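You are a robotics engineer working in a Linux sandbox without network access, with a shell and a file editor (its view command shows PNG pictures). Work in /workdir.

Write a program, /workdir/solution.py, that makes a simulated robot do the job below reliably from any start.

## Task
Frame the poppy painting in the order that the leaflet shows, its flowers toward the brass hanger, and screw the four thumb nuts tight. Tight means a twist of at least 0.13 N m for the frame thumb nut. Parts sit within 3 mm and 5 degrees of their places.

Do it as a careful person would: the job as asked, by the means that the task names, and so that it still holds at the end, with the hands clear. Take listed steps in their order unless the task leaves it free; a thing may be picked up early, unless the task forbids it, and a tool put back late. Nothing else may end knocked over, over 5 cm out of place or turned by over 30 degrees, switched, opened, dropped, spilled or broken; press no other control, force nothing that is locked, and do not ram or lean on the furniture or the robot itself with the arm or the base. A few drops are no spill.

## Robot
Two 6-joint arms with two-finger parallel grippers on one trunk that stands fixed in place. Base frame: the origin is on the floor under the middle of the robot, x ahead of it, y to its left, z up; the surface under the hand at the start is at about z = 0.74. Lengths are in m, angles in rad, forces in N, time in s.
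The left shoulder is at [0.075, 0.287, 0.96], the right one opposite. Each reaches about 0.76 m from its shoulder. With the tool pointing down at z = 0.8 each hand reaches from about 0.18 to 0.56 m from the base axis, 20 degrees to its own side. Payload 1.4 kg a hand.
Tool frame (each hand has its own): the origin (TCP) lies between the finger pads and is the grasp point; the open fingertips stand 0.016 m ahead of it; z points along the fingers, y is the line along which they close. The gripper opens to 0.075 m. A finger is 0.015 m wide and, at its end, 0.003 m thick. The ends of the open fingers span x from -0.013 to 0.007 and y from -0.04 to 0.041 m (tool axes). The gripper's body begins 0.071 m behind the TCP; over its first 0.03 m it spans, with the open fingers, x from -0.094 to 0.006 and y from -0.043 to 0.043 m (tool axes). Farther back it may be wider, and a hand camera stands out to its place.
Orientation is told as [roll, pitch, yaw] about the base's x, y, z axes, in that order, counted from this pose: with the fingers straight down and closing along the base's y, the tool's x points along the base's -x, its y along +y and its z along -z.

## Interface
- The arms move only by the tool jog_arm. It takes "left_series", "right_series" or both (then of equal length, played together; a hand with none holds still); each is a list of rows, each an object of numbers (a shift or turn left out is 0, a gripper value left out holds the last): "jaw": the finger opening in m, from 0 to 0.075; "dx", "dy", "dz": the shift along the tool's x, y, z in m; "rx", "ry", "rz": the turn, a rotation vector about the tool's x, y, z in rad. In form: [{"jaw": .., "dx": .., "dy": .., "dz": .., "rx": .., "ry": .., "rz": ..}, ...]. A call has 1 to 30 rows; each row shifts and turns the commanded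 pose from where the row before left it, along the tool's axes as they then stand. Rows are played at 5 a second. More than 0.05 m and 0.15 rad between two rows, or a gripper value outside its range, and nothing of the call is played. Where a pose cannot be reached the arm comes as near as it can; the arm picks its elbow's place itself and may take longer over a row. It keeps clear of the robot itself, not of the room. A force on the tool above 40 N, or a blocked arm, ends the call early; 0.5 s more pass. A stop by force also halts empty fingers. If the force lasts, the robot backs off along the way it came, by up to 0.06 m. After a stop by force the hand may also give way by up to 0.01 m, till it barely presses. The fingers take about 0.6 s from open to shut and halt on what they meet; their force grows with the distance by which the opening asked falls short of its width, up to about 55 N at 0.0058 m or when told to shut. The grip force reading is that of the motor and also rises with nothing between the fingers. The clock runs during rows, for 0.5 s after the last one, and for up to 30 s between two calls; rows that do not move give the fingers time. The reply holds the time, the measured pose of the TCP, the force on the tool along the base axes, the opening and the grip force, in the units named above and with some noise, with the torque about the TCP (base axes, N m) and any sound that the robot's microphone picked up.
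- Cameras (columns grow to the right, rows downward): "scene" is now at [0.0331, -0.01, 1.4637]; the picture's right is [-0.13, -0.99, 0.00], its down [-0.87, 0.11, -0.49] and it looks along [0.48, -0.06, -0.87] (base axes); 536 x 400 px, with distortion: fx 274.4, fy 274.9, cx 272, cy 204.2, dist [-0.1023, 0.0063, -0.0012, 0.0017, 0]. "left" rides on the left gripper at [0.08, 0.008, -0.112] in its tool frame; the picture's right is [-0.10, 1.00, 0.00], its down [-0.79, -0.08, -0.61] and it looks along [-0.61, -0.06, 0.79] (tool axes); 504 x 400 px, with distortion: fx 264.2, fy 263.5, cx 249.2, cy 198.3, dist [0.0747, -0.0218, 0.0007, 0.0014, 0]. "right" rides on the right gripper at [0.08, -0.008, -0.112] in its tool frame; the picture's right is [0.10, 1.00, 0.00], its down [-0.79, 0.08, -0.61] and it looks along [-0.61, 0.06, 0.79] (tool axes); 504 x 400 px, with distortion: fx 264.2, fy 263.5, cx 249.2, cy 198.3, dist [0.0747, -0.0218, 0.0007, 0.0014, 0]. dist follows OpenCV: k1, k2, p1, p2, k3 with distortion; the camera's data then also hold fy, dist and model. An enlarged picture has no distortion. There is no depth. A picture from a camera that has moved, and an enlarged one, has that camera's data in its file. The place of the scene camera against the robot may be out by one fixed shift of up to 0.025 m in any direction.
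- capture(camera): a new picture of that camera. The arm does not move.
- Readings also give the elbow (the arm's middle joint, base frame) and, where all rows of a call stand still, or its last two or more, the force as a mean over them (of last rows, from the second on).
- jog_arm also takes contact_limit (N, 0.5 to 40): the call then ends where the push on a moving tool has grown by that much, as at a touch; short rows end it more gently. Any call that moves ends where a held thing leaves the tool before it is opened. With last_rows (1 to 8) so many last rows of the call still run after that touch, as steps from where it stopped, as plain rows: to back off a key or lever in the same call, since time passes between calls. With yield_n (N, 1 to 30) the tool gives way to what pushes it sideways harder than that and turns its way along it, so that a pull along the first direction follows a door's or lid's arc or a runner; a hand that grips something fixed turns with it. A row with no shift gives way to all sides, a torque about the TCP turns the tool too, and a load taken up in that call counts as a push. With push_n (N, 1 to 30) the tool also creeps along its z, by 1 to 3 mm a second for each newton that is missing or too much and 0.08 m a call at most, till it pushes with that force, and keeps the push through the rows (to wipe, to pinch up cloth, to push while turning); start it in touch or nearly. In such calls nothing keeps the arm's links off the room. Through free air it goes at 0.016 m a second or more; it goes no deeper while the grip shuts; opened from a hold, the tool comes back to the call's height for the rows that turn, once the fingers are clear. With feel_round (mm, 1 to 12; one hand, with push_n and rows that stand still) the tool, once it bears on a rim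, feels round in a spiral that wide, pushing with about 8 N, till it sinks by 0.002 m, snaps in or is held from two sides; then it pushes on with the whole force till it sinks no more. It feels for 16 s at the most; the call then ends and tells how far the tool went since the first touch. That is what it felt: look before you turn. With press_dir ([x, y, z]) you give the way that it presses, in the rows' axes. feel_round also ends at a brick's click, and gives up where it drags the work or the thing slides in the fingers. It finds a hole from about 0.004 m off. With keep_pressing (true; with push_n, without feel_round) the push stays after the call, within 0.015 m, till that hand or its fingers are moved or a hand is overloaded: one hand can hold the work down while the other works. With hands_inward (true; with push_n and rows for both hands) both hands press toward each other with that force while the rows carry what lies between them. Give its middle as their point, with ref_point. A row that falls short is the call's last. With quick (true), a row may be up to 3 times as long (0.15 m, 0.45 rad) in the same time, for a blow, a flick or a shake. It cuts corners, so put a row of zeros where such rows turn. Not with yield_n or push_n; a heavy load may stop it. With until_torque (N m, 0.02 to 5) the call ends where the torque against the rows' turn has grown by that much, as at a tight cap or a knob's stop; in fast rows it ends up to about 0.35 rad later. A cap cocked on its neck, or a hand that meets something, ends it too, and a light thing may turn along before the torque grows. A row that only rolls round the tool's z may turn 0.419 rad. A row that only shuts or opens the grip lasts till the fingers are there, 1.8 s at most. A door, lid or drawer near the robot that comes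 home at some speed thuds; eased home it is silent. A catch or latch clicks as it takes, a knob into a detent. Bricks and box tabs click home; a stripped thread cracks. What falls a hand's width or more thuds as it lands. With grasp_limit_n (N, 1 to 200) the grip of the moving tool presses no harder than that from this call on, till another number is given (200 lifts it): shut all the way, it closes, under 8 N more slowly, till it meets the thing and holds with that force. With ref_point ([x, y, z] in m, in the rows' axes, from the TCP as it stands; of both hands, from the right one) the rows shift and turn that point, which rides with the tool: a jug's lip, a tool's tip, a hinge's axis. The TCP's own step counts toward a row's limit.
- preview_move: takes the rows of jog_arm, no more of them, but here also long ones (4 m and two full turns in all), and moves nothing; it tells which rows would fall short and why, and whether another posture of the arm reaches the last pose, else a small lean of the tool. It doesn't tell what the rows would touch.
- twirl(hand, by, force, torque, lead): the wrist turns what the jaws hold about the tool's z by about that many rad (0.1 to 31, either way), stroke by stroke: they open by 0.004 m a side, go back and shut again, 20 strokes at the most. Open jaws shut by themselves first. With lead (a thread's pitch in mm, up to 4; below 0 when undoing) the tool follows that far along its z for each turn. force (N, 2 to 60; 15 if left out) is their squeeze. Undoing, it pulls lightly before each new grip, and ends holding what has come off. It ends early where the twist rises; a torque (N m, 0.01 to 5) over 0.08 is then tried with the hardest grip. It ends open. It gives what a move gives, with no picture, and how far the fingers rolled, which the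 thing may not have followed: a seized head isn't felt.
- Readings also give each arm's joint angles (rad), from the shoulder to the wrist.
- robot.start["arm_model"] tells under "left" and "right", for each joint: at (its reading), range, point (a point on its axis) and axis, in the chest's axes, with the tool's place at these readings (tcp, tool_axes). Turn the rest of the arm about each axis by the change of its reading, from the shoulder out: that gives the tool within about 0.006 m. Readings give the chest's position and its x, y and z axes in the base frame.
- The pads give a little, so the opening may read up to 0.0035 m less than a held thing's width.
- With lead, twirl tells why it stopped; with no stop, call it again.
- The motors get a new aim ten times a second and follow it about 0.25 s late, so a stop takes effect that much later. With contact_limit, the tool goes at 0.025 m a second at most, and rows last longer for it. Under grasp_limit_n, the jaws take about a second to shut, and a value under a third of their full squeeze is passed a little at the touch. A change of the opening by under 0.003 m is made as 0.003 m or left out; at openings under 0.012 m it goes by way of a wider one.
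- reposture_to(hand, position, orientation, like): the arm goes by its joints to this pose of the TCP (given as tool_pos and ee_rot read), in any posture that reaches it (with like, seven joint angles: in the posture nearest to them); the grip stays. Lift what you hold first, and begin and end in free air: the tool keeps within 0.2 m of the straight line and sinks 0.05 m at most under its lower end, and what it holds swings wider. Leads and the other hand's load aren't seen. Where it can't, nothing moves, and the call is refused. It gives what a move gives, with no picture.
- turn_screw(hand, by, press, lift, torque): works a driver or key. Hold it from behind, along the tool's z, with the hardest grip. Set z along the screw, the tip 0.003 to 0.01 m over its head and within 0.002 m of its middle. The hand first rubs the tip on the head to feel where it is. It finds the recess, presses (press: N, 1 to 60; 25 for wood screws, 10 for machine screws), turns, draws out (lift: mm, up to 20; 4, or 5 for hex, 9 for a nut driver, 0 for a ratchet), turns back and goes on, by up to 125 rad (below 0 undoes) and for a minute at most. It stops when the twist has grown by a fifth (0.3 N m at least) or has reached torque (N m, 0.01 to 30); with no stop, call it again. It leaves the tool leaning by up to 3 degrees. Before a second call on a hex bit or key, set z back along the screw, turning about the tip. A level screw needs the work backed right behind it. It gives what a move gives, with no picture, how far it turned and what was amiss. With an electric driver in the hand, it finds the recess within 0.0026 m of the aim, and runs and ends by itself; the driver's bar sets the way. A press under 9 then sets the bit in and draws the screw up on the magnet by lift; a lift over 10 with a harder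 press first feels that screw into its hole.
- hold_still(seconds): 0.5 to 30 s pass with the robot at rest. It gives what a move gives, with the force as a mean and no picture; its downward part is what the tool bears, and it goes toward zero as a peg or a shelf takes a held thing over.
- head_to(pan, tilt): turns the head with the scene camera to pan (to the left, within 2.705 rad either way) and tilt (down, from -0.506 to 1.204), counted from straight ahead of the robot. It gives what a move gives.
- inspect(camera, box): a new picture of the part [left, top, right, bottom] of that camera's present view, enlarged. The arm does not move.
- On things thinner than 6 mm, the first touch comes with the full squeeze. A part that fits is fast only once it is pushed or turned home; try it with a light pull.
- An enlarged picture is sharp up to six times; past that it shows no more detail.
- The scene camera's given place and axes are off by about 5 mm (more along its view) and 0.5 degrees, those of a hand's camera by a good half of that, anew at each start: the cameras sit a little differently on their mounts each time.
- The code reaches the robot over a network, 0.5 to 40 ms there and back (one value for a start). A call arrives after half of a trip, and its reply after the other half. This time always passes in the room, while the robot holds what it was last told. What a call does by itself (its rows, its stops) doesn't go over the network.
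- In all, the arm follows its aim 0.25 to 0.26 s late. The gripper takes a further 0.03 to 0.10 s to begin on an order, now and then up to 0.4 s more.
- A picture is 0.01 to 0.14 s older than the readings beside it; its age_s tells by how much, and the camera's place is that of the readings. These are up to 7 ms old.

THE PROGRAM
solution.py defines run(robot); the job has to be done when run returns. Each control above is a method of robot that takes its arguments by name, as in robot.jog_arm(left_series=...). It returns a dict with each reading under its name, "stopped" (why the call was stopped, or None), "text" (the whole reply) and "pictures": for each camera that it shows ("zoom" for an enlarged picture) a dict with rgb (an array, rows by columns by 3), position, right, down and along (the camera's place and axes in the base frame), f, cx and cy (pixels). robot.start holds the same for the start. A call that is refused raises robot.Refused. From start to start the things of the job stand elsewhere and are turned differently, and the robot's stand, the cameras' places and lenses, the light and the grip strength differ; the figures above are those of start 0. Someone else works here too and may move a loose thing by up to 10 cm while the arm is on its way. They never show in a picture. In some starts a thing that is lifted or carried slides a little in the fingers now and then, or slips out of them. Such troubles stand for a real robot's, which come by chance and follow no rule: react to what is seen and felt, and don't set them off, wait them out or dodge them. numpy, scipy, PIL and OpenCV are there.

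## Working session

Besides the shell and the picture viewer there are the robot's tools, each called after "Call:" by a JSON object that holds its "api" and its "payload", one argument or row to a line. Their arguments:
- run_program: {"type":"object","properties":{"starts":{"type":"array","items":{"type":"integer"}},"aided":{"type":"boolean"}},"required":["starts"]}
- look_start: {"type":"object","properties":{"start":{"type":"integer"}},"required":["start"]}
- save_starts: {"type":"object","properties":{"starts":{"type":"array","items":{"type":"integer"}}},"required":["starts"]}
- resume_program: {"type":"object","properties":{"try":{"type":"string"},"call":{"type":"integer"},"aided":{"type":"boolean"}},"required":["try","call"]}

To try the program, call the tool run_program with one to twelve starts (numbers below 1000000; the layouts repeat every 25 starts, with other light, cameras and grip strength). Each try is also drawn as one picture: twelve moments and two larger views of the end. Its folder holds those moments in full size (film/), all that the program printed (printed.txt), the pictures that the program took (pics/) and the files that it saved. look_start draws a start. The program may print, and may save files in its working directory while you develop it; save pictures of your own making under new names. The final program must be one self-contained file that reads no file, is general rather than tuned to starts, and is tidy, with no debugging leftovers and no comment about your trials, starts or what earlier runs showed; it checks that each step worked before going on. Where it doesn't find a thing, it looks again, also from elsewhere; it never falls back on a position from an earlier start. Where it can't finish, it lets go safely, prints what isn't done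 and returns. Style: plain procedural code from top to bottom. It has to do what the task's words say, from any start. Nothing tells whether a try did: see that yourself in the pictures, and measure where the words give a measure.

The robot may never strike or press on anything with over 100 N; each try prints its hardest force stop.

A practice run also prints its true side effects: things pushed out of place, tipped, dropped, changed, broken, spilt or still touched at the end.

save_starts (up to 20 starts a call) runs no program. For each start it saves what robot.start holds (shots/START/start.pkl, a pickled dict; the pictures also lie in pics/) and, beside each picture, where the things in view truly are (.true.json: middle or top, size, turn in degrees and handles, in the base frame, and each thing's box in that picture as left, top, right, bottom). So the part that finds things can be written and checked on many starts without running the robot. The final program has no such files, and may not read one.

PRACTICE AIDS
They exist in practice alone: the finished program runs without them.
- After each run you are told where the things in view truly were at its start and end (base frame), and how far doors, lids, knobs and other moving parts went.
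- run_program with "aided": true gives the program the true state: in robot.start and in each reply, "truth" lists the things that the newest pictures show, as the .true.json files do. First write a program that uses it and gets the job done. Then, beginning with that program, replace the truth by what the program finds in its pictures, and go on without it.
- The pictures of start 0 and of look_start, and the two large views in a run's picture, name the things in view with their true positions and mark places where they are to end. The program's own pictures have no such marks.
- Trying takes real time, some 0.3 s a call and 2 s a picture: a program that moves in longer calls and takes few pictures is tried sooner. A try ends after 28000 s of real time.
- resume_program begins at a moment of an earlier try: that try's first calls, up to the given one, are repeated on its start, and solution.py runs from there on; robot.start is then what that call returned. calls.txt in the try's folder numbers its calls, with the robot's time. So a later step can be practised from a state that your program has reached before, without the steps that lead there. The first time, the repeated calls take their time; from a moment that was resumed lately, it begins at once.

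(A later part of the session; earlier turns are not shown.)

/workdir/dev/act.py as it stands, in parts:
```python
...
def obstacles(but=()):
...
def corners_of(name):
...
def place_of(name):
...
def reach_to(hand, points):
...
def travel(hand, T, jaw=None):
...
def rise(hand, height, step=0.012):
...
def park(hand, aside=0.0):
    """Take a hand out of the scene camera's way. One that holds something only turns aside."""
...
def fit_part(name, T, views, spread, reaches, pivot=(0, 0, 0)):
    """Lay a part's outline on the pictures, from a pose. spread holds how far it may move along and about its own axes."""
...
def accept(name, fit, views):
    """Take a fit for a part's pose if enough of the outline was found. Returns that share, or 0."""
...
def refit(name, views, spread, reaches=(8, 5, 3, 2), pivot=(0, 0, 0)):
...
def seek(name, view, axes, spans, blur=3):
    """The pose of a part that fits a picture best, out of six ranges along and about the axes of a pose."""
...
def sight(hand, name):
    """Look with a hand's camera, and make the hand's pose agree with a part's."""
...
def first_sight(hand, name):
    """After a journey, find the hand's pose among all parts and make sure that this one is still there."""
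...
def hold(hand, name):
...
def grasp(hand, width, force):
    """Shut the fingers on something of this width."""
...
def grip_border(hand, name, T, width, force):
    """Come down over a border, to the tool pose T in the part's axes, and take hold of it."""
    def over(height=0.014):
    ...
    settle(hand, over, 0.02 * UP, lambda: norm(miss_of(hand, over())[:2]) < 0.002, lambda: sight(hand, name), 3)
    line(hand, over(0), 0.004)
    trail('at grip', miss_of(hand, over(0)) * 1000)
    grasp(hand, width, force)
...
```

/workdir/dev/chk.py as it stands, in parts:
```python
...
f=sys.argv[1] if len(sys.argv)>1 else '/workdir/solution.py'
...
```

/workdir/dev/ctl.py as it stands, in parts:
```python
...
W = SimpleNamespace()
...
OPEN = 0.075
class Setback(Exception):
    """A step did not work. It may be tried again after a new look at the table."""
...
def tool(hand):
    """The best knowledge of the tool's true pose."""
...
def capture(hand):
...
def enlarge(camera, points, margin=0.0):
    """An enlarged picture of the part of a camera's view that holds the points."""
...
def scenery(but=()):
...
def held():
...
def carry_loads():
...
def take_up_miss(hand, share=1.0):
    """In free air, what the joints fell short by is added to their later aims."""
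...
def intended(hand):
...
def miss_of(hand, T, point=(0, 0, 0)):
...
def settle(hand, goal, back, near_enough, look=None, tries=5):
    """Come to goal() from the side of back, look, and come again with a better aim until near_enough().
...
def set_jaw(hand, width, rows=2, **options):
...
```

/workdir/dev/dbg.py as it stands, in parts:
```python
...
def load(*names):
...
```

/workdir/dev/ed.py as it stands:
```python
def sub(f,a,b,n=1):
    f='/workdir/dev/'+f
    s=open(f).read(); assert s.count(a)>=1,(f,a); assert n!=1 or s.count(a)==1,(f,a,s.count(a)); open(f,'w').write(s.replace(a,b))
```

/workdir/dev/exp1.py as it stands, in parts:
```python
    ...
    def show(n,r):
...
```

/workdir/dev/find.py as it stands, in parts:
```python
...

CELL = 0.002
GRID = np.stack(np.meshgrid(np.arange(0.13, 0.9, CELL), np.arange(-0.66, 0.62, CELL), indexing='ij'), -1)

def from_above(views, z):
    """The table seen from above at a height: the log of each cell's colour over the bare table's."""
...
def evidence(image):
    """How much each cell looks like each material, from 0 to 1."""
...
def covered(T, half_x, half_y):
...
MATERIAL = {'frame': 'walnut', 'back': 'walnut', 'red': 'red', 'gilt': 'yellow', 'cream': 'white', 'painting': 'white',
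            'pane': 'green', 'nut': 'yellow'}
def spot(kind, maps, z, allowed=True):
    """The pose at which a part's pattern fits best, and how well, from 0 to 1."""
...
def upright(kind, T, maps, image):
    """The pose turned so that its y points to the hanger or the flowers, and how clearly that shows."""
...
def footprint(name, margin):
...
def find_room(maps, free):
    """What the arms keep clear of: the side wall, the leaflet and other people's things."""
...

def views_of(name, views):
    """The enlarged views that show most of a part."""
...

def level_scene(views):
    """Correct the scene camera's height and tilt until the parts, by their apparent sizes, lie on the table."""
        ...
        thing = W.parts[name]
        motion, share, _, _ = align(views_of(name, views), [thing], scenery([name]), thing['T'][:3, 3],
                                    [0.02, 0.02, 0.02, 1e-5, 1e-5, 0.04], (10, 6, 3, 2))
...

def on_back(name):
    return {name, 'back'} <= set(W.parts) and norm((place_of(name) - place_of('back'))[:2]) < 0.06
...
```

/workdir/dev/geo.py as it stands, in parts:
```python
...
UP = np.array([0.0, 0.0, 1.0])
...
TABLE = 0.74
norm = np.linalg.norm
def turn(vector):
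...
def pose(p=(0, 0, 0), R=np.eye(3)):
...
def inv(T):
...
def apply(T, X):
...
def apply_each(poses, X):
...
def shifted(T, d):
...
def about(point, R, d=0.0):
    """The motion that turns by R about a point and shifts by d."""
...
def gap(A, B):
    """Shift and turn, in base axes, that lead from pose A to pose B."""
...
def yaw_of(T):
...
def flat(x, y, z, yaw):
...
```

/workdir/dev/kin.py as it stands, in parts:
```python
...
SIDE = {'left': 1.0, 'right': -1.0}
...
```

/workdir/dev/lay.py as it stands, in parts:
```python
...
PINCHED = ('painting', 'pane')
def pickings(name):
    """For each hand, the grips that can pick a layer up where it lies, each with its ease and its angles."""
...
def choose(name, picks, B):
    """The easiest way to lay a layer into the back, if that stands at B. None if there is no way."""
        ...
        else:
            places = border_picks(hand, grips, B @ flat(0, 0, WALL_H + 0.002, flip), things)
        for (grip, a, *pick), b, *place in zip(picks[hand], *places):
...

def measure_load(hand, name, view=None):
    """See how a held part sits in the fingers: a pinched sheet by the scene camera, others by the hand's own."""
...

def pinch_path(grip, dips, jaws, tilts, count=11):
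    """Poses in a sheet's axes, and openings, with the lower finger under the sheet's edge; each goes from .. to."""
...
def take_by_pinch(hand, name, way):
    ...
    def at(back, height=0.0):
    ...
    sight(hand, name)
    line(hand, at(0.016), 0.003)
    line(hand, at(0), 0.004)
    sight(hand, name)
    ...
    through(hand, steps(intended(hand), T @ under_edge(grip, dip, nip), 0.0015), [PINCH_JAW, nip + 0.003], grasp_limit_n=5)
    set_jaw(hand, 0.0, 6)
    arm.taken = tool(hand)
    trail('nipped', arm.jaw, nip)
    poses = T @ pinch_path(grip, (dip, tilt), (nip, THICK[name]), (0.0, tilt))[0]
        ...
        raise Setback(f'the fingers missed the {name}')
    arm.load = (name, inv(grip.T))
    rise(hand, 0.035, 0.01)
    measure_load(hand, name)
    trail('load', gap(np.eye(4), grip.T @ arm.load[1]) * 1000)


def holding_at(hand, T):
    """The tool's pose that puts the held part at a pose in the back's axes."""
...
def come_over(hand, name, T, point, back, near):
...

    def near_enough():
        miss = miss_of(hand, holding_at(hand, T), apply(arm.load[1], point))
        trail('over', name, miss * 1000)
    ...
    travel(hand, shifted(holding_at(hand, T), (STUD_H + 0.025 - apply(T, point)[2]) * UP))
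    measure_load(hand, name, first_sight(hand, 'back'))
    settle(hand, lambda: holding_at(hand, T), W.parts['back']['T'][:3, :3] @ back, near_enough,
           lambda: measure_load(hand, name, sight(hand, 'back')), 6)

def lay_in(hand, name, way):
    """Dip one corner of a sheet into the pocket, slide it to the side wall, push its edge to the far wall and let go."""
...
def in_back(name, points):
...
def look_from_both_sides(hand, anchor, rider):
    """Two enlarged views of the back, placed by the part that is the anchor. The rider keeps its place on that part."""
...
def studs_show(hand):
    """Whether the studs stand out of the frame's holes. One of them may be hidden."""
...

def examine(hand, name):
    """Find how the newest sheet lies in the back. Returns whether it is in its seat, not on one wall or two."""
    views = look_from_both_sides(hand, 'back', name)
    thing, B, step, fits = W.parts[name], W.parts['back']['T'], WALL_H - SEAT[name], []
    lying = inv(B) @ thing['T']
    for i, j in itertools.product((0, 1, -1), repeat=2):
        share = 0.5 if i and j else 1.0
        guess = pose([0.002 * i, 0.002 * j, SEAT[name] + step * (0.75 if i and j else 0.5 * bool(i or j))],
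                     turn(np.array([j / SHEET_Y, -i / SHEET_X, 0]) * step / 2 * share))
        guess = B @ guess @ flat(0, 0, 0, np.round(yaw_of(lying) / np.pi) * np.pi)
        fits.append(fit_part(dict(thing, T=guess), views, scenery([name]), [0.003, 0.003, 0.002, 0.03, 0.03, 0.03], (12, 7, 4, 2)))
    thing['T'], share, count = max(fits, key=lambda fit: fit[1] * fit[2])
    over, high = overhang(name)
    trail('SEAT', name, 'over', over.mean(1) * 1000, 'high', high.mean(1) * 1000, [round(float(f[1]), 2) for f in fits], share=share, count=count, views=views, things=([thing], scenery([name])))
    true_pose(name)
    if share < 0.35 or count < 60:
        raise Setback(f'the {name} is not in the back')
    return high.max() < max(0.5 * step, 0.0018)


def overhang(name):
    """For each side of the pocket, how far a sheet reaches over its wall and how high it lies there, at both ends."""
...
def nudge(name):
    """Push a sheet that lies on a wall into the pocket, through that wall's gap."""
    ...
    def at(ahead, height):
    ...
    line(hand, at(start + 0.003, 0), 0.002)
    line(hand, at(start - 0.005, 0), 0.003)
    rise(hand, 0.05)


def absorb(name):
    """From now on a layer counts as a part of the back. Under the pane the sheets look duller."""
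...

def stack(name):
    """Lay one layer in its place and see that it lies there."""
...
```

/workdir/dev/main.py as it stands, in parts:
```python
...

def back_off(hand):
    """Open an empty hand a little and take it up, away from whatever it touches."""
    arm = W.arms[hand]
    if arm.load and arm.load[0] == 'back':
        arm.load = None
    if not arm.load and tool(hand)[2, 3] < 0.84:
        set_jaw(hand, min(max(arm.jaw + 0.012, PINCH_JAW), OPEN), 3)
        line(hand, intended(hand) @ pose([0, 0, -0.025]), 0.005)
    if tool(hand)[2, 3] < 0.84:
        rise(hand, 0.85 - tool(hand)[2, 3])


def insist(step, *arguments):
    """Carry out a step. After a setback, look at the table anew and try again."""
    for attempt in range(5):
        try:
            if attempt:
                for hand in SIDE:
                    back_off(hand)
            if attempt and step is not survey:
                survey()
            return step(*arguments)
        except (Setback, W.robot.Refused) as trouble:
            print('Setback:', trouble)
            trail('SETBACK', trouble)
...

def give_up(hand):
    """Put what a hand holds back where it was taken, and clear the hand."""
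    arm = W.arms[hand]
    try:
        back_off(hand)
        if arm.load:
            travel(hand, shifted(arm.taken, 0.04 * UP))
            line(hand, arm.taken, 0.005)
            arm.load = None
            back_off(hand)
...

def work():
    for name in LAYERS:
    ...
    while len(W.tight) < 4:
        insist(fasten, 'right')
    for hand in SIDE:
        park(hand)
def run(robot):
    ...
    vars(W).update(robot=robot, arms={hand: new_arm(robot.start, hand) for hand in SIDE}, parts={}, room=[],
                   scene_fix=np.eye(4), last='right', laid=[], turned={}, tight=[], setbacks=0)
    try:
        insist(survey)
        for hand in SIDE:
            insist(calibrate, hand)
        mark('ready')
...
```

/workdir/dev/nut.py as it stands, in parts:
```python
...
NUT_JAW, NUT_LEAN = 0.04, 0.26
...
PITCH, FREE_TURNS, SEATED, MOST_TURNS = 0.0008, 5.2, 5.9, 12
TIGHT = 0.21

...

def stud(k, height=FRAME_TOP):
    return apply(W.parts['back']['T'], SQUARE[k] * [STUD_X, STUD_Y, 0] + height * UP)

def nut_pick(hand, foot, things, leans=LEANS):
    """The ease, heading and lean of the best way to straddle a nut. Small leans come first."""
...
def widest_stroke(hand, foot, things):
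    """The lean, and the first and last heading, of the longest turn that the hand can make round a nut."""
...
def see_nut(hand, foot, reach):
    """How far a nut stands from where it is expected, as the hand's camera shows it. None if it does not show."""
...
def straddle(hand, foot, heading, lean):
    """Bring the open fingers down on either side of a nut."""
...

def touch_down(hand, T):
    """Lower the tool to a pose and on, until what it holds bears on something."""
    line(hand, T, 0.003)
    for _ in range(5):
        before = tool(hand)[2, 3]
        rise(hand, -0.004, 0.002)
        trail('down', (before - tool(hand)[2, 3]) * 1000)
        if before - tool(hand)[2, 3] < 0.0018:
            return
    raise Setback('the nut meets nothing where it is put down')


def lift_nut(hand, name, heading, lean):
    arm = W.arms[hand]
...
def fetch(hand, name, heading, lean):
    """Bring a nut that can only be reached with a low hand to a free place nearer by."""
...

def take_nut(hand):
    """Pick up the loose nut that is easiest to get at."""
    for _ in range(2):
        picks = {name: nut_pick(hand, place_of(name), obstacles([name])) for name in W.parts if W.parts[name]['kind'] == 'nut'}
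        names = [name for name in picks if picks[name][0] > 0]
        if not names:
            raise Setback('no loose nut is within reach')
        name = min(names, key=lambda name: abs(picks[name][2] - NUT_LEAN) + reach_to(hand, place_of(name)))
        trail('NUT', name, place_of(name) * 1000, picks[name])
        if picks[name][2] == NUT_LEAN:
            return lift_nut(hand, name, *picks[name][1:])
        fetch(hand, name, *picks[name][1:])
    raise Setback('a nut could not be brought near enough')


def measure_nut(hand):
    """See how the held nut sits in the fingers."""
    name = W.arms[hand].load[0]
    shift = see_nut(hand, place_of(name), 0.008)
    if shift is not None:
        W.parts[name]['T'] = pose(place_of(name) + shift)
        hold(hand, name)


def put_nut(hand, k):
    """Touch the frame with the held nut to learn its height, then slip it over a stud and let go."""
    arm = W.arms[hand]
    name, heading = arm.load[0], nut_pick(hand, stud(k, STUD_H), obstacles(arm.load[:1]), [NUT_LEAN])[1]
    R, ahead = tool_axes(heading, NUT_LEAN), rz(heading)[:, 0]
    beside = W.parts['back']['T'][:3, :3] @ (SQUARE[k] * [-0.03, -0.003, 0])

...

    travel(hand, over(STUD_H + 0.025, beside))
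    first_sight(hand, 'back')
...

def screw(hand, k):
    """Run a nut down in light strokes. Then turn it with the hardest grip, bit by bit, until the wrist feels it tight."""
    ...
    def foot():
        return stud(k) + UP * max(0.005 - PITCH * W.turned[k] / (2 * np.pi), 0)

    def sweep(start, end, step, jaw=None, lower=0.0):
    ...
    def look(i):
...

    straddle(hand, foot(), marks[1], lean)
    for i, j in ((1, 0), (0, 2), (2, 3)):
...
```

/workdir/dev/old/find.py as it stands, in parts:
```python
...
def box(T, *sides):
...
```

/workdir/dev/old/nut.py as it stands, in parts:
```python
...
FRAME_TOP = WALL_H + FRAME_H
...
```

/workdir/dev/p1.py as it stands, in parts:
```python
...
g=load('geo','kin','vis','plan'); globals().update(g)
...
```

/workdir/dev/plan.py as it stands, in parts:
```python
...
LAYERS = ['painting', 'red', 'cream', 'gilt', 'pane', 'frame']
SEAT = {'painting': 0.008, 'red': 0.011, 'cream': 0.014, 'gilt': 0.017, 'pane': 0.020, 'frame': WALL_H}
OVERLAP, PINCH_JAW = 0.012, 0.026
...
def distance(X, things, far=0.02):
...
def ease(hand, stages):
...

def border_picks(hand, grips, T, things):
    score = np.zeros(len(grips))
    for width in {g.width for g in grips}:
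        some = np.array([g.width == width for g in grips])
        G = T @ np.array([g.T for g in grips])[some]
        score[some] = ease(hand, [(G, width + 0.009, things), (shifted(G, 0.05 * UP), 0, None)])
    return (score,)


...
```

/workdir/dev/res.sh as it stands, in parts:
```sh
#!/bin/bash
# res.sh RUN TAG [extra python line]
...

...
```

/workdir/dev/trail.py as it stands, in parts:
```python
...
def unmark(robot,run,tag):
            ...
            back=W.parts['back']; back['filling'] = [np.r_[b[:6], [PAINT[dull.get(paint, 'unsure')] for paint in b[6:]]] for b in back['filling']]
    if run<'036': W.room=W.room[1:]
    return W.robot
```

```bash
cd /workdir/dev && cat > e41.py <<'E'
from ed import sub
def cut(f,a,b,new):
    s=open(f).read(); i=s.index(a); j=s.index(b,i) if b else len(s); open(f,'w').write(s[:i]+new+s[j:])
# ---- find.py
cut('find.py','def views_of(','def level_scene(','''def views_of(name, T, views):
    """The enlarged views that show most of a part at a pose."""
    X = apply(T, corners_of(name))
    shown = np.array([in_view(view, project(view, X), 4).mean() for view in views])
    return [views[k] for k in np.argsort(-shown)[:1 if shown.max() == 1 else 3] if shown[k] > 0] or views


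def on_ray(points, z):
    """Where the scene camera's rays through points are at a height."""
    eye = W.scene['T'][:3, 3]
    return eye + (points - eye) * (z - eye[2]) / (points[..., 2:] - eye[2])


''')
sub('find.py',"align(views_of(name, views), [thing]","align(views_of(name, thing['T'], views), [thing]")
cut('find.py','def on_back(',None,'''def dropped(name, T):
    """A pose moved along the scene camera's ray to where the part comes to rest on something."""
    underside = lattice((1, 0.05), (1, 0.05), (0, 1)) * corners_of(name)[-1]
    if name != 'painting':
        underside = underside[distance(underside + 0.001 * UP, [part(name, pose())]) < 0.001]
    poses = pose(on_ray(T[:3, 3], TABLE + np.arange(0.08, -0.001, -0.0005)[:, None]), T[:3, :3])
    X = apply_each(poses, underside)
    return poses[(np.minimum(distance(X, obstacles([name])), X[..., 2] - TABLE).min(1) < 0.0002).argmax()]


def find_fallen(name, maps):
    """Place a layer that has left its rest. It may lie tilted, on whatever is there. Returns whether it shows."""
    last, material = W.parts[name]['T'], MATERIAL[name]
    middle, spots = np.r_[last[:2, 3], 0], []
    for tilt in lattice((0.17, 0.17), (0.17, 0.17), (0, 1)):
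        plane = about(middle, turn(tilt), MAP_LEVEL * UP)
        cells = (on_ray(apply(plane, np.dstack([GRID, 0 * GRID[..., 0]])), MAP_LEVEL)[..., :2] - GRID[0, 0]) / CELL
        score, T = spot(name, {material: sample(maps[material], cells[..., ::-1])}, 0, norm(GRID - middle[:2], axis=-1) < 0.15)
        spots.append((score, dropped(name, plane @ T @ flat(0, 0, 0, np.pi * (T[:3, 0] @ last[:3, 0] < 0)))))
    spots.sort(key=lambda found: -found[0])
    view = enlarge('scene', apply(spots[0][1], corners_of(name)), 0.2)
    fits = [fit_part(name, last, [view], [0.002, 0.002, 0.001, 0.02, 0.02, 0.02], (6, 4, 3, 2))]
    for _, T in spots[:5]:
        T = fit_part(name, T, [view], [0.006, 0.006, 0.004, 0.1, 0.1, 0.06], (16, 11, 7, 4, 3)).T
        fits.append(fit_part(name, dropped(name, T), [view], [0.001, 0.001, 0.001, 0.02, 0.02, 0.01], (5, 3, 2)))
    trail('FALLEN', name, [round(float(s[0]), 2) for s in spots], [round(float(f.share), 2) for f in fits])
    best = max(fits, key=lambda fit: fit.share + 0.05 * (fit is fits[0]))
    trail('fallen at', best.T[:3, 3] * 1000, np.degrees(yaw_of(best.T)), np.degrees(np.arccos(min(best.T[2, 2], 1))))
    true_pose(name)
    return accept(name, best, [view])


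def find_parts(views):
    """Place the back and the layers that are still to be laid. Returns the names of those that did not show."""
    image, spots, missing = from_above([W.scene] + views, MAP_LEVEL), {}, []
    maps, free = evidence(image), GRID[..., 0] < 0.78
    names = [n for n in ('frame', 'back', 'red', 'gilt', 'cream', 'painting', 'pane') if n == 'back' or n not in W.touched]
    for name in names:
        score, T = spot('frame' if 'frame' in W.laid else name, maps, TABLE + REST_H * (name in THICK), free)
        if 'frame' in W.laid:
            T[:2, 3] = on_ray(np.r_[T[:2, 3], MAP_LEVEL], TABLE + FRAME_TOP - 0.004)[:2]
        if name in ('back', 'painting'):
            T, lead = upright(name, T, maps, image)
            score *= lead > 0.5
        trail('spot', name, T[:2, 3] * 1000, np.degrees(yaw_of(T)), score=score)
        if score > (0.2 if name == 'pane' else 0.45):
            spots[name] = T
            W.parts.setdefault(name, part(name, T))
            free &= ~covered(T, *corners_of(name)[0, :2] * -1 + 0.03)
    if not set(names) <= set(W.parts):
        return [name for name in names if name not in spots]
    if 'pane rest' not in W.parts:
        level_scene(views)
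        level_scene(views)
    for name in names:
        fits = [fit_part(name, T, views_of(name, T, views), [0.004, 0.004, 0, 0, 0, 0.03], (8, 5, 3, 2))
                for T in [W.parts[name]['T']] + ([spots[name]] if name in spots else [])]
        best = max(fits, key=lambda fit: fit.share)
        if not accept(name, best, views_of(name, best.T, views)):
            missing.append(name)
        if name in THICK:
            W.parts[name + ' rest'] = part('rest', shifted(W.parts[name]['T'], -REST_H * UP))
    return missing + [n for n in LAYERS if n in W.touched and n not in W.laid + held() and not find_fallen(n, maps)]


def stud(k, height=FRAME_TOP):
    return apply(W.parts['back']['T'], SQUARE[k] * [STUD_X, STUD_Y, 0] + height * UP)


def loose_nuts():
    return [name for name in W.parts if W.parts[name]['kind'] == 'nut' and name not in held()]


def find_nuts(views):
    """Place the loose nuts, and what else stands about. Returns the names of the nuts that did not show."""
    for name in loose_nuts():
        del W.parts[name]
    middle, B, eye = 0.009, W.parts['back']['T'], W.scene['T'][:3, 3]
    maps = evidence(from_above([W.scene] + views, TABLE + middle))
    free = ~np.any([footprint(n, 0.008) for n in W.parts if W.parts[n]['kind'] != 'rest'], 0)
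    W.room = find_room(maps, free)
    ground, names = scenery(held()), [f'nut {k}' for k in range(4) if f'nut {k}' not in held()][len(W.turned):]
    if 'frame' in W.laid:
        free |= footprint('back', 0.008)
        ground.append(box(B, -SHEET_X, SHEET_X, -SHEET_Y, SHEET_Y, 0, SEAT['pane'] + THICK['pane']))
        brass = [stud(k) for k in W.turned] + [place_of(n) for n in held()] + [apply(B, [0, FRAME_Y + 0.012, -middle])]
        for foot in brass:
            free &= norm(GRID - on_ray(foot + middle * UP, TABLE + middle)[:2], axis=-1) > 0.018
    for name in names:
        score, T = spot('nut', maps, TABLE + middle, free)
        trail('spot nut', T[:2, 3] * 1000, score=score)
        if score > 0.45:
            free &= norm(GRID - T[:2, 3], axis=-1) > 0.018
            ray = T[:3, 3] - eye
            foot = eye - middle * UP + ray * trace(ground, eye - middle * UP, ray[None])[0]
            W.parts[name] = part('nut', pose(foot))
            refit(name, views_of(name, pose(foot), views), [0.003, 0.003, 0, 0, 0, 0], (5, 3, 2))
    return [name for name in names if name not in W.parts]


def survey():
    """Find everything in the scene camera's pictures. If something does not show, look from elsewhere."""
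    for aside, pan, tilt in ((0, -0.1, 1.04), (0.12, -0.3, 1.15), (-0.35, 0.1, 0.95), (0, -0.1, 1.04)):
        for hand in SIDE:
            park(hand, aside)
        W.robot.head_to(pan=pan, tilt=tilt)
        W.scene = view_of(W.robot.capture(camera='scene')['pictures']['scene'])
        W.scene['T'] = W.scene['T'] @ W.scene_fix
        views = [enlarge('scene', [x, y, TABLE + 0.01] + SQUARE * [0.18, 0.19, 0])
                 for x in (0.34, 0.66) for y in (0.29, -0.08, -0.45)]
        missing = find_parts(views)
        unknown = [name for name in missing if name not in W.parts]
        missing += [] if unknown else find_nuts(views)
        trail('SURVEY', missing, views=[W.scene], things=(scenery(), []))
        if not missing:
            break
    if unknown:
        raise Setback('cannot find the ' + ', the '.join(unknown))
''')
sub('find.py',"CELL = 0.002\n","CELL, MAP_LEVEL = 0.002, TABLE + REST_H + 0.003\n")
# ---- act.py
sub('act.py',"    line(hand, over(0), 0.004)\n","    W.touched.add(name)\n    line(hand, over(0), 0.004)\n")
open('act.py','a').write('''

def back_off(hand):
    """Open an empty hand a little and take it up, away from whatever it touches."""
    arm = W.arms[hand]
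    if arm.load and arm.load[0] == 'back':
        arm.load = None
    if not arm.load and tool(hand)[2, 3] < 0.84:
        set_jaw(hand, min(max(arm.jaw + 0.012, PINCH_JAW), OPEN), 3)
        line(hand, intended(hand) @ pose([0, 0, -0.025]), 0.005)
    if tool(hand)[2, 3] < 0.84:
        rise(hand, 0.85 - tool(hand)[2, 3])


def put_back(hand):
    """Put what a hand holds down where it was taken."""
    arm = W.arms[hand]
    back_off(hand)
    if arm.load:
        travel(hand, shifted(arm.taken, 0.04 * UP))
        line(hand, arm.taken, 0.005)
        arm.load = None
        back_off(hand)
''')
cut('main.py','def back_off(','def insist(','')
cut('main.py','def give_up(','def work(','''def give_up(hand):
    try:
        put_back(hand)
        park(hand)
    except (Setback, W.robot.Refused) as trouble:
        print('Setback:', trouble)


''')
sub('main.py',"laid=[], turned={}","touched=set(), laid=[], turned={}")
sub('main.py',"        insist(fasten, 'right')\n","        insist(survey)\n        insist(fasten, 'right')\n")
# ---- shove
sub('shove.py',"        first_sight(hand, 'back')\n","        survey()\n")
# ---- plan
sub('plan.py','''def border_picks(hand, grips, T, things):
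    score = np.zeros(len(grips))
    for width in {g.width for g in grips}:
        some = np.array([g.width == width for g in grips])
        G = T @ np.array([g.T for g in grips])[some]
        score[some] = ease(hand, [(G, width + 0.009, things), (shifted(G, 0.05 * UP), 0, None)])
    return (score,)
''','''def border_places(hand, grips, T, things):
    """For each grip, the ease of having the open fingers round the border of a part at a pose."""
    score = np.zeros(len(grips))
    for width in {g.width for g in grips}:
        some = np.array([g.width == width for g in grips])
        G = T @ np.array([g.T for g in grips])[some]
        score[some] = ease(hand, [(G, width + 0.009, things), (shifted(G, 0.05 * UP), 0, None)])
    return (score,)


def border_picks(hand, grips, T, things):
    """The same for picking up, where the fingertips may also come to stand on what the part lies on."""
    free, standing = (border_places(hand, grips, shifted(T, up * UP), things)[0] for up in (0, 0.004))
    return (np.maximum(free, 0.5 * standing),)
''')
# ---- lay
sub('lay.py',"places = border_picks(hand","places = border_places(hand")
cut('lay.py','def measure_load(','def pinch_path(','''def measure_load(hand, name, view):
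    """See how a held part sits in the fingers: a pinched sheet by the scene camera, others by the hand's own."""
    carry_loads()
    pivot, spread = inv(W.arms[hand].load[1])[:3, 3], [0.002, 0.002, 0.002, 0.03, 0.03, 0.02]
    if name in PINCHED:
        view = enlarge('scene', np.vstack([apply(W.parts[n]['T'], corners_of(n)) for n in (name, 'back')]), 0.08)
        back = fit_part('back', W.parts['back']['T'], [view], [0.003, 0.003, 0, 0, 0, 0.01], (8, 5, 3, 2))
        view['T'], spread = W.parts['back']['T'] @ inv(back.T) @ view['T'], [0.003, 0.003, 0.0003, 0.01, 0.01, 0.04]
    fit = fit_part(name, W.parts[name]['T'], [view], spread, (11, 7, 4, 3, 2), pivot)
    if fit.share < 0.7:
        slid = seek(name, view, tool(hand), [(0.02, 0.002), (0, 1), (0.02, 0.002), (0, 1), (0.24, 0.02), (0, 1)])
        other = fit_part(name, slid, [view], spread, (7, 4, 3, 2), pivot)
        trail('slid?', gap(fit.T, other.T) * 1000, fit.share, other.share)
        if other.share > fit.share + 0.06 and other.count > fit.count:
            fit = other
    seen = accept(name, fit, [view])
    hold(hand, name)
    return seen


def take_by_border(hand, name, way):
    grip_border(hand, name, way.grip.T, way.grip.width, 200 if name == 'frame' else 15)
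    rise(hand, 0.045, 0.008)
    measure_load(hand, name, capture(hand))


''')
sub('lay.py',"    line(hand, at(0.016), 0.003)\n","    W.touched.add(name)\n    line(hand, at(0.016), 0.003)\n")
sub('lay.py',"    set_jaw(hand, 0.0, 6)\n    arm.taken = tool(hand)\n","    set_jaw(hand, 0.0, 6)\n")
sub('lay.py','''    arm.load = (name, inv(grip.T))
    rise(hand, 0.035, 0.01)
    measure_load(hand, name)
    trail('load', gap(np.eye(4), grip.T @ arm.load[1]) * 1000)
''','''    arm.load, arm.taken = (name, inv(grip.T)), tool(hand)
    rise(hand, 0.035, 0.01)
''')
cut('lay.py',"    def near_enough():\n        miss = miss_of(hand, holding_at",'def lay_in(','''    def miss():
        d = miss_of(hand, holding_at(hand, T), apply(arm.load[1], point))
        trail('over', name, d * 1000)
        return norm(d[:3] * [1, 1, 0.4]) + 0.06 * abs(d[5])

    travel(hand, shifted(holding_at(hand, T), (STUD_H + 0.025 - apply(T, point)[2]) * UP))
    seen = [measure_load(hand, name, first_sight(hand, 'back'))]
    settle(hand, lambda: holding_at(hand, T), W.parts['back']['T'][:3, :3] @ back, lambda: miss() < near,
           lambda: seen.append(measure_load(hand, name, sight(hand, 'back'))), 6)
    if not any(seen) or miss() > 0.006:
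        put_back(hand)
        raise Setback(f'the {name} could not be brought over its place')


''')
cut('lay.py','def examine(','def overhang(','''def examine(hand, name):
    """Find how the newest sheet lies in the back. Returns whether it is in its seat, not on one wall or two."""
    views = look_from_both_sides(hand, 'back', name)
    B, step, guesses = W.parts['back']['T'], WALL_H - SEAT[name], [W.parts[name]['T']]
    flip = flat(0, 0, 0, np.round(yaw_of(inv(B) @ guesses[0]) / np.pi) * np.pi)
    for i, j in itertools.product((0, 1, -1), repeat=2):
        height, slope = (0.75, 0.25) if i and j else (0.5 * bool(i or j), 0.5)
        guesses.append(B @ pose([0.002 * i, 0.002 * j, SEAT[name] + step * height],
                                turn(np.array([j / SHEET_Y, -i / SHEET_X, 0]) * step * slope)) @ flip)
    fits = [fit_part(name, T, views, [0.003, 0.003, 0.002, 0.03, 0.03, 0.03], (12, 7, 4, 2)) for T in guesses]
    best = max(fits, key=lambda fit: fit.share * fit.count)
    true_pose(name)
    if best.share < 0.35 or best.count < 60:
        trail('NOT SEEN', name, share=best.share, count=best.count, views=views, things=([dict(W.parts[name], T=best.T)], scenery([name])))
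        raise Setback(f'the {name} is not in the back')
    W.parts[name]['T'] = best.T
    trail('SEAT', name, 'over', overhang(name)[0].mean(1) * 1000, 'high', overhang(name)[1].mean(1) * 1000, [round(float(f.share), 2) for f in fits], share=best.share, count=best.count, views=views, things=([W.parts[name]], scenery([name])))
    return overhang(name)[1].max() < max(0.5 * step, 0.0018)


''')
sub('lay.py',"    line(hand, at(start - 0.005, 0), 0.003)\n","    line(hand, at(start - 0.005, 0), 0.003)\n    W.parts[name]['T'] = shifted(W.parts[name]['T'], W.parts['back']['T'][:3, :3] @ inward * max(over[side].mean(), 0))\n")
cut('lay.py','def stack(',None,'''def seated(name):
    """Whether the newest layer lies in its seat. A sheet that has only caught on a wall is pushed in."""
    T = inv(W.parts['back']['T']) @ W.parts[name]['T']
    if norm(T[:2, 3]) > 0.012 or abs(T[1, 0]) > 0.12:
        return False
    if name == 'frame':
        return studs_show(W.last)
    for _ in range(5):
        if examine(W.last, name):
            return True
        nudge(name)
    return examine(W.last, name)


def take(name):
    """Pick a layer up in a way that also lets the hand lay it in."""
    W.way = choose(name, pickings(name), W.parts['back']['T'])
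    if not W.way:
        if name in THICK and norm(in_back(name, np.zeros(3))[:2]) < 0.06:
            nudge(name)
        raise Setback(f'no hand can bring the {name} to the back')
    trail('WAY', name, W.way.hand, W.way.score, W.way.grip.side, np.degrees(W.way.pick + W.way.place), W.way.grip.cost)
    (take_by_pinch if name in PINCHED else take_by_border)(W.way.hand, name, W.way)


def stack(name):
    """Lay one layer in its place and see that it lies there."""
    if held() or not seated(name):
        if not held():
            take(name)
        (lay_on if name == 'frame' else lay_in)(W.way.hand, name, W.way)
        mark(name + '_laid')
        if not seated(name):
            raise Setback(f'the {name} does not lie flat')
    absorb(name)
    mark(name)
''')
# ---- nut
cut('nut.py','def stud(','def nut_pick(','')
cut('nut.py','def touch_down(','def lift_nut(','''def touch_down(hand, T):
    """Lower the tool to a pose and on, until what it holds bears on something."""
    line(hand, T, 0.003)
    heights = [tool(hand)[2, 3]]
    while len(heights) < 3 or heights[-3] - heights[-1] > 0.0018:
        if len(heights) > 9:
            raise Setback('the nut meets nothing where it is put down')
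        rise(hand, -0.003, 0.002)
        heights.append(tool(hand)[2, 3])
        trail('down', (heights[-2] - heights[-1]) * 1000)


''')
cut('nut.py','def take_nut(','def put_nut(','''def take_nut(hand):
    """Pick up a loose nut. Those near the frame go first, as they would be in the way."""
    for _ in range(2):
        picks = {name: nut_pick(hand, place_of(name), obstacles([name])) for name in loose_nuts()}
        names = [name for name in picks if picks[name][0] > 0]
        if not names:
            raise Setback('no loose nut is within reach')
        name = min(names, key=lambda name: (picks[name][2] != NUT_LEAN) + norm(place_of(name) - place_of('back')))
        trail('NUT', name, place_of(name) * 1000, picks[name])
        if picks[name][2] == NUT_LEAN:
            return lift_nut(hand, name, *picks[name][1:])
        fetch(hand, name, *picks[name][1:])
    raise Setback('a nut could not be brought near enough')


def measure_nut(hand):
    """See how the held nut sits in the fingers, taking its height as known. Returns how far it has moved there."""
    arm = W.arms[hand]
    name, shift = arm.load[0], see_nut(hand, place_of(arm.load[0]), 0.008)
    if shift is None:
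        return 0.0
    ray = place_of(name) + NUT_H * UP + shift - (tool(hand) @ arm.camera)[:3, 3]
    shift -= ray * shift[2] / ray[2]
    W.parts[name]['T'] = pose(place_of(name) + shift)
    hold(hand, name)
    trail('nut in hand', shift * 1000)
    return norm(shift)


''')
cut('nut.py',"    travel(hand, over(STUD_H + 0.025, beside))",'def screw(','''    def learn_height():
        line(hand, over(STUD_H + 0.015, beside), 0.008)
        line(hand, over(FRAME_TOP + 0.012, beside), 0.008)
        take_up_miss(hand)
        touch_down(hand, over(FRAME_TOP, beside))
        trail('touch', (foot() - FRAME_TOP) * 1000, (tool(hand)[2, 3] - intended(hand)[2, 3]) * 1000)
        arm.fix = pose((FRAME_TOP - foot()) * UP) @ arm.fix
        line(hand, over(STUD_H + 0.015, beside), 0.008)

    travel(hand, over(STUD_H + 0.025, beside))
    first_sight(hand, 'back')
    measure_nut(hand)
    learn_height()
    for along in 0.0004 + 0.0012 * np.array([0, 1, -1, 0, 2, -2, 0.5, -0.5, 1.5, -1.5]):
        def goal():
            return over(STUD_H + 0.013, along * ahead)

        if measure_nut(hand) > 0.0015:
            learn_height()
        settle(hand, goal, 0.014 * UP, lambda: norm(miss_of(hand, goal(), arm.load[1][:3, 3])[:2]) < 0.0006, sight_stud)
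        trail('over stud', miss_of(hand, goal(), arm.load[1][:3, 3]) * 1000)
        carry_loads()
        rise(hand, STUD_H - 0.011 - foot(), 0.003)
        trail('ON STUD', round(along, 4), (foot() - STUD_H) * 1000, (place_of(name) - stud(k, STUD_H)) * 1000)
        true_nut(stud(k), k)
        if -0.0082 < foot() - STUD_H < -0.003:
            break
        rise(hand, 0.025, 0.008)
    else:
        put_back(hand)
        raise Setback('the nut does not go over its stud')
    arm.load = None
    set_jaw(hand, NUT_JAW, 3)
    del W.parts[name]
    rise(hand, 0.03)


def note_nuts():
    """The nuts that are on their threads count as a part of the back."""
    W.parts['back']['rods'] = np.vstack([shape_of('back')[1]] + [
        [*(SQUARE[k, :2] * [STUD_X, STUD_Y]), NUT_R, FRAME_TOP + COLLAR_H, FRAME_TOP + NUT_H, PAINT['brass']] for k in W.turned])


''')
sub('nut.py',"PITCH * W.turned[k] / (2 * np.pi), 0)","PITCH * W.turned.get(k, 0) / (2 * np.pi), 0)")
cut('nut.py',"    straddle(hand, foot(), marks[1], lean)",None,'''    def twist():
        """How much more the wrist feels than in free turning. A high value is read three times."""
        felt = [arm.twist - np.clip(np.median(free), 0.05, 0.12)]
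        free.append(arm.twist)
        while felt[0] > TIGHT - 0.05 and len(felt) < 3:
            set_jaw(hand, 0.0, 1)
            felt.append(felt[0] + arm.twist - free[-1])
        trail('TURN', k, '%.2f' % (W.turned[k] / 2 / np.pi), now, twist=arm.twist, rise=np.array(felt), jaw=arm.jaw)
        return np.mean(felt)

    straddle(hand, foot(), marks[1], lean)
    W.turned.setdefault(k, 0.0)
    note_nuts()
    for i, j in ((1, 0), (0, 2), (2, 3)):
        sweep(marks[i], marks[j], 0.3)
        shifts[j] += look(j)
    trail('shifts', shifts.ravel() * 1000)
    now, free, twists = first, [0.08], [0.0] * 8
    while k not in W.tight:
        if W.turned[k] > MOST_TURNS * 2 * np.pi:
            del W.turned[k]
            note_nuts()
            raise Setback('a nut has not caught its thread')
        if now < first:
            sweep(now, first, 0.36, NUT_JAW)
            shifts += look(3)
        hard = W.turned[k] > FREE_TURNS * 2 * np.pi - 0.5
        grasp(hand, 2 * NUT_R, 200 if hard else 8)
        now, stop = first, None
        while now > last + 0.05 and k not in W.tight and not stop:
            step = 2 * np.pi if not hard else 0.3 if W.turned[k] < SEATED * 2 * np.pi else 0.16
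            step = min(step, now - last)
            stop = sweep(now, now - step, 0.1 if hard else 0.3, lower=0.002 * (W.turned[k] == 0))
            now, W.turned[k] = now - step, W.turned[k] + step
            twists.append(twist() if hard else 0.0)
            if twists[-1] > TIGHT or min(twists[-4:]) > TIGHT - 0.05:
                W.tight.append(k)
            elif min(twists[-8:]) > 0.07:
                raise Setback('the frame turns along with a nut')
        set_jaw(hand, NUT_JAW, 2)
        true_nut(stud(k), k)
    rise(hand, 0.05)


def fasten(hand):
    """Put a nut on one more stud and screw it tight. If no bare stud or no nut can be got at, slide the frame first."""
    bare = [k for k in range(4) if k not in W.tight]

    def around(B):
        return obstacles(['back'] + held()) + [dict(W.parts['back'], T=B)]

    def stroke(k, B):
        foot = apply(B, SQUARE[k] * [STUD_X, STUD_Y, 0] + FRAME_TOP * UP)
        _, first, last = widest_stroke(hand, foot, around(B)[:-1])
        return (first - last) * (nut_pick(hand, foot + 0.01 * UP, around(B)[:-1], [NUT_LEAN])[0] > 0.15)

    def blocked(B):
        """For each loose nut, whether the hand cannot get at it."""
        return [nut_pick(hand, place_of(name), [t for t in around(B) if t is not W.parts[name]])[0] <= 0 for name in loose_nuts()]

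    def ending(poses):
        far = np.maximum(reach_to(hand, apply_each(poses, SQUARE[bare] * [STUD_X, STUD_Y, 0])) - 0.5, 0)
        nuts = apply_each(inv(poses), np.reshape([place_of(name) for name in loose_nuts()], (-1, 3)))
        room = norm(np.maximum(np.abs(nuts[..., :2]) - [FRAME_X, FRAME_Y], 0), axis=-1)
        return 20 * far.min(-1) + np.minimum(6 * far, 0.25 + far).sum(-1) + 8 * np.maximum(0.06 - room, 0).sum(-1)

    started, B = [k for k in bare if k in W.turned], W.parts['back']['T']
    if not (started or held()) and (max(stroke(k, B) for k in bare) < 2.4 or all(blocked(B))):
        slide_back(ending, lambda B: 0.05 * sum(4 - stroke(k, B) for k in bare) + 0.5 * np.mean(blocked(B) or 0))
    k = max(started or bare, key=lambda k: stroke(k, W.parts['back']['T']))
    if not started:
        if not held():
            take_nut(hand)
        mark(f'nut{len(W.tight)}_held')
        put_nut(hand, k)
        mark(f'nut{len(W.tight)}_on')
    screw(hand, k)
    mark(f'nut{len(W.tight) - 1}_tight')
''')
sub('nut.py',"TIGHT = 0.21","TIGHT = 0.205")
sub('trail.py',"    if run<'036': W.room=W.room[1:]\n","""    if run<'036': W.room=W.room[1:]
    if run<'039':
        W.touched=set(n for n in W.laid if n in LAYERS)|set(held()); W.laid=[n for n in W.laid if n in LAYERS]
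        if tag.startswith('setback') and len(W.laid)<6: W.touched.add(LAYERS[len(W.laid)])
""")
E
python3 e41.py && ./mk.sh geo kin vis ctl plan act find shove lay nut trail main && python3 chk.py; grep -h "SURVEY" ../runs/038_*/trail.txt | cut -d']' -f2-3 | cut -d' ' -f3- | sed 's/pic=.*//' | sort | uniq -c; grep -n "SETBACK\|MARK setback" ../runs/038_start100/trail.txt ../runs/038_start107/trail.txt | head
```

```text
unused ['run', 'unmark']
dups {'view_of'}
     50 []  
../runs/038_start100/trail.txt:137:[106 215s 368r] SETBACK the cream slipped out of the fingers 
../runs/038_start100/trail.txt:138:[106 215s 368r] MARK setback0 call 106 
../runs/038_start100/trail.txt:172:[123 242s 422r] SETBACK the cream is not in the back 
../runs/038_start100/trail.txt:173:[123 242s 422r] MARK setback1 call 123 
../runs/038_start100/trail.txt:206:[139 270s 469r] SETBACK the cream is not in the back 
../runs/038_start100/trail.txt:207:[139 270s 469r] MARK setback2 call 139 
../runs/038_start100/trail.txt:241:[157 301s 528r] SETBACK the cream is not in the back 
../runs/038_start100/trail.txt:242:[157 301s 528r] MARK setback3 call 157 
../runs/038_start100/trail.txt:276:[175 332s 597r] SETBACK the cream is not in the back 
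../runs/038_start100/trail.txt:277:[175 332s 597r] MARK setback4 call 175 
```

```bash
cd /workdir/dev && python3 - <<'E'
from ed import sub
sub('nut.py','''    def around(B):
        return obstacles(['back'] + held()) + [dict(W.parts['back'], T=B)]

''','')
sub('nut.py','''        _, first, last = widest_stroke(hand, foot, around(B)[:-1])
        return (first - last) * (nut_pick(hand, foot + 0.01 * UP, around(B)[:-1], [NUT_LEAN])[0] > 0.15)
''','''        _, first, last = widest_stroke(hand, foot, things)
        return (first - last) * (nut_pick(hand, foot + 0.01 * UP, things, [NUT_LEAN])[0] > 0.15)
''')
sub('nut.py',"        foot = apply(B, SQUARE[k] * [STUD_X, STUD_Y, 0] + FRAME_TOP * UP)\n","        foot, things = apply(B, SQUARE[k] * [STUD_X, STUD_Y, 0] + FRAME_TOP * UP), obstacles(['back'] + held())\n")
sub('nut.py','''        return [nut_pick(hand, place_of(name), [t for t in around(B) if t is not W.parts[name]])[0] <= 0 for name in loose_nuts()]
''','''        frame = [dict(W.parts['back'], T=B)]
        return [nut_pick(hand, place_of(name), obstacles([name, 'back']) + frame)[0] <= 0 for name in loose_nuts()]
''')
E
./res.sh 038_start100 setback0 "[back_off(h) for h in SIDE]; survey(); insist(stack,'cream'); return"; python3 chk.py
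```

```text
[106 215s 368r] MARK setback0 call 106 
unused ['run']
dups {'view_of', 'run'}
```

Call:
{"api": "resume_program", "payload": {
  "try": "038_start100",
  "call": 106,
  "aided": true
}}

```text
start 100: the program ran to its end; ended at 288 s after 38 calls; force stops 0; side effects: none; picture: runs/039_start100/film.png
truly, at the start (base frame, m): frame back middle [0.507, -0.05, 0.763], turned -95.0 degrees; poppy painting middle [0.457, -0.283, 0.755], turned -73.0 degrees; red window mount middle [0.321, 0.05, 0.755], turned -91.0 degrees; cream window mount middle [0.285, -0.331, 0.755], turned -80.0 degrees; gilt slip middle [0.282, -0.134, 0.755], turned -94.0 degrees; acrylic pane middle [0.293, 0.231, 0.755], turned -92.0 degrees; walnut frame middle [0.504, 0.232, 0.746], turned 67.0 degrees; frame thumb nut middle [0.618, -0.473, 0.746], turned -17.0 degrees; frame thumb nut middle [0.641, -0.182, 0.746], turned -132.0 degrees; frame thumb nut middle [0.597, -0.321, 0.746], turned -159.0 degrees; sheet rest middle [0.321, 0.05, 0.747], turned -91.0 degrees; sheet rest middle [0.282, -0.134, 0.747], turned -94.0 degrees; sheet rest middle [0.457, -0.283, 0.747], turned -73.0 degrees; sheet rest middle [0.285, -0.331, 0.747], turned -80.0 degrees; sheet rest middle [0.293, 0.231, 0.747], turned -92.0 degrees; red tube middle [0.313, -0.539, 0.748], turned -5.0 degrees
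truly, at the end (base frame, m): frame back middle [0.507, -0.053, 0.763], turned -94.0 degrees; poppy painting middle [0.495, -0.052, 0.749], turned -93.0 degrees; red window mount middle [0.496, -0.053, 0.752], turned -94.0 degrees; cream window mount middle [0.495, -0.052, 0.755], turned 86.0 degrees; gilt slip middle [0.282, -0.134, 0.755], turned -94.0 degrees; acrylic pane middle [0.293, 0.231, 0.755], turned -92.0 degrees; walnut frame middle [0.504, 0.232, 0.746], turned 67.0 degrees; frame thumb nut middle [0.618, -0.473, 0.746], turned -17.0 degrees; frame thumb nut middle [0.641, -0.182, 0.746], turned -132.0 degrees; frame thumb nut middle [0.597, -0.321, 0.746], turned -159.0 degrees; sheet rest middle [0.457, -0.281, 0.747], turned -75.0 degrees; sheet rest middle [0.282, -0.134, 0.747], turned -94.0 degrees; sheet rest middle [0.321, 0.05, 0.747], turned -91.0 degrees; framing leaflet middle [0.775, -0.021, 0.873], turned -89.0 degrees; sheet rest middle [0.293, 0.231, 0.747], turned -92.0 degrees; sheet rest middle [0.285, -0.331, 0.747], turned -80.0 degrees
truly, parts that move: white box inner wall turns from 90 (shut) to 0 (open) degrees: -0 at the start, -0 to -0 on the way, -0 at the end; white box wall top turns from 90 (shut) to 0 (open) degrees: -0 at the start, -0 to -0 on the way, -0 at the end; white box right front ear turns from 90 (shut) to 0 (open) degrees: -0 at the start, -0 to -0 on the way, -0 at the end
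```

```bash
cd /workdir/runs/039_start100; cut -c1-220 trail.txt | grep -v "spot nut\|refit nut" | head -70; cat printed.txt
```

```text
[107 216s 163r] travel right [ 190. -470. 1000.] lift=0.0 room=0.002 margin=0.3175
[116 223s 170r] spot frame [502. 232.] 68.00000000000001 score=0.9639
[116 223s 171r] spot back [500. -48.] -92.00000000000001 score=0.6013
[116 223s 172r] spot gilt [ 288. -130.] 84.0 score=0.7228
[116 223s 173r] spot pane [298. 234.] 88.0 score=0.7237
[116 223s 173r] refit frame [ 0.09 -0.13 -0.   -0.    0.    0.63] share=1.0 count=351 pic=1
[116 223s 173r] refit back [-2.13  0.77 -0.   -0.    0.    6.3 ] share=0.5987 count=191 pic=2
[116 223s 173r] refit gilt [ 0.02 -0.07 -0.    0.   -0.    1.04] share=0.845 count=169 pic=3
[116 223s 173r] refit pane [ 0.01 -0.19 -0.   -0.    0.    0.47] share=0.9844 count=189 pic=4
[117 223s 188r] FALLEN cream [0.72, 0.67, 0.48, 0.47, 0.44, 0.32, 0.28, 0.28, 0.24] [0.15, 0.62, 0.62, 0.62, 0.35, 0.33] 
[117 223s 188r] fallen at [494.03 -78.96 775.33] -103.40529431797434 11.13369273582916 
[118 223s 189r] TRUE cream [0.49, -0.082, 0.776] yaw 76.0 tilt 12 [0.763, 0.789] in back [30.1 -2.9 36. ] back (array([495., -52.]), -94.0) 
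[118 223s 189r] refit cream [  -2.67  -19.22  -45.86  -47.38   43.15 -102.45] share=0.6193 count=301 pic=5
[118 223s 189r] SURVEY []  pic=10
[118 223s 189r] WAY cream right 0.9923598775598299 2 [] 0.03764012244017012 
[118 223s 189r] travel right [ 479.14 -143.74  835.76] lift=0.0 room=0.002 margin=0.35
[120 245s 194r] locate right share=0.6972 count=311 off=[ -3.61  -0.41   0.02   2.15 -14.37  -1.47] pic=11
[120 245s 194r] refit cream [ 0.09  0.03 -0.02 -0.28  0.06 -1.47] share=0.6827 count=187 pic=12
[120 245s 194r] locate right share=0.6989 count=190 off=[-0.08  0.1   0.53 -2.31 -1.04  0.25] pic=13
[120 245s 194r] refit cream [-0.02  0.84  0.04 -0.07  0.02 -0.35] share=0.6343 count=172 pic=14
[120 245s 194r] locate right share=0.6704 count=181 off=[-0.34  0.1   0.61 -2.81 -6.23  0.05] pic=15
[122 248s 197r] locate right share=0.6952 count=189 off=[ 0.42 -0.33  0.17 -2.79 -2.76  0.41] pic=16
[124 251s 199r] locate right share=0.6543 count=179 off=[ 0.22  0.42 -0.55  0.11  0.18  0.25] pic=17
[125 253s 200r] at grip [-0.38 -1.63  0.15  0.14  2.76 -3.22] 
[126 255s 203r] jaw 0.0166 0.017 15.7 
[128 257s 206r] slid? [ 1.79  0.31 -2.91 21.   -9.82  5.08] 0.5825688073394495 0.543778801843318 
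[128 257s 206r] refit cream [ -0.83   1.28  -3.68 -39.18  14.63   5.7 ] share=0.5826 count=130 pic=18
[128 257s 207r] travel right [ 495.68 -116.98  842.81] lift=0.0 room=0.002 margin=0.4743
[130 260s 211r] locate right share=0.8837 count=156 off=[-1.14  0.45 -0.82  3.41 -1.34  0.42] pic=19
[130 260s 211r] refit back [ 0.01 -0.   -0.   -0.    0.   -0.06] share=0.8741 count=122 pic=20
[130 260s 211r] locate right share=0.8815 count=123 off=[ 0.06 -0.07 -0.11  0.7   0.12  0.34] pic=21
[130 260s 212r] slid? [-0.02  0.    0.02 -0.1   0.49  0.01] 0.6243386243386243 0.6296296296296297 
[130 260s 212r] refit cream [ 1.1   0.17 -1.08  8.9  -3.94  3.05] share=0.6243 count=119 pic=22
[132 264s 217r] locate right share=0.8594 count=112 off=[ 0.4  -0.58  0.26 -0.42 -2.76  0.95] pic=23
[132 264s 218r] slid? [ 0.    0.01  0.01 -0.34  0.02  0.21] 0.5863636363636363 0.5863636363636363 
[132 264s 218r] refit cream [-0.22  0.11 -0.17  0.41 -2.26  2.38] share=0.5864 count=131 pic=24
[132 264s 218r] over cream [-0.29  0.91  0.42  3.09  8.27 -1.75] 
[132 264s 218r] over cream [-0.29  0.91  0.42  3.09  8.27 -1.75] 
[132 264s 218r] MARK cream_over call 132 
[135 275s 236r] TRUE cream [0.494, -0.052, 0.757] yaw 86.0 tilt 0 [0.755, 0.759] in back [-0.1 -1.  17. ] back (array([495., -52.]), -94.0) 
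[137 278s 239r] MARK cream_laid call 137 
[137 278s 239r] travel right [471.89 -37.66 830.  ] lift=0.0 room=0.002 margin=0.2771
[139 280s 241r] locate right share=0.7293 count=294 off=[ -2.2    2.69  -0.19   4.04 -10.48   3.23] pic=25
[139 280s 241r] refit back [ 0.49 -0.19  0.   -0.   -0.   -4.05] share=0.8118 count=152 pic=26
[139 280s 241r] locate right share=0.8449 count=160 off=[ 0.24  0.07 -0.29 -0.41  2.47 -0.07] pic=27
[140 280s 242r] locate right share=0.872 count=218 off=[ 0.05  0.21 -0.03  0.12  2.75 -3.74] pic=28
[140 280s 242r] travel right [ 500.89 -105.87  830.  ] lift=0.0 room=0.002 margin=0.1846
[142 286s 246r] locate right share=0.7613 count=339 off=[ 0.74  2.9   0.31  1.44  5.26 -1.09] pic=29
[142 286s 246r] refit back [ 0.37  0.01  0.   -0.    0.    0.94] share=0.8735 count=146 pic=30
[142 286s 247r] locate right share=0.8614 count=144 off=[-0.21 -0.07 -0.31  1.4  -2.16 -0.09] pic=31
[143 286s 247r] locate right share=0.8889 count=210 off=[-0.06  0.03  0.03 -2.51 -1.92 -0.54] pic=32
[144 286s 249r] TRUE cream [0.495, -0.052, 0.755] yaw 86.0 tilt 0 [0.754, 0.757] in back [-0.2 -0.  15. ] back (array([495., -52.]), -94.0) 
[144 286s 249r] SEAT cream over [-0.89 -0.27 -1.11 -1.73] high [-0.09 -0.45 -0.56 -0.2 ] [0.83, 0.83, 0.82, 0.83, 0.83, 0.81, 0.8, 0.82, 0.81, 0.81] share=0.8293 count=479 pic=33
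[144 286s 249r] MARK cream call 144 
```

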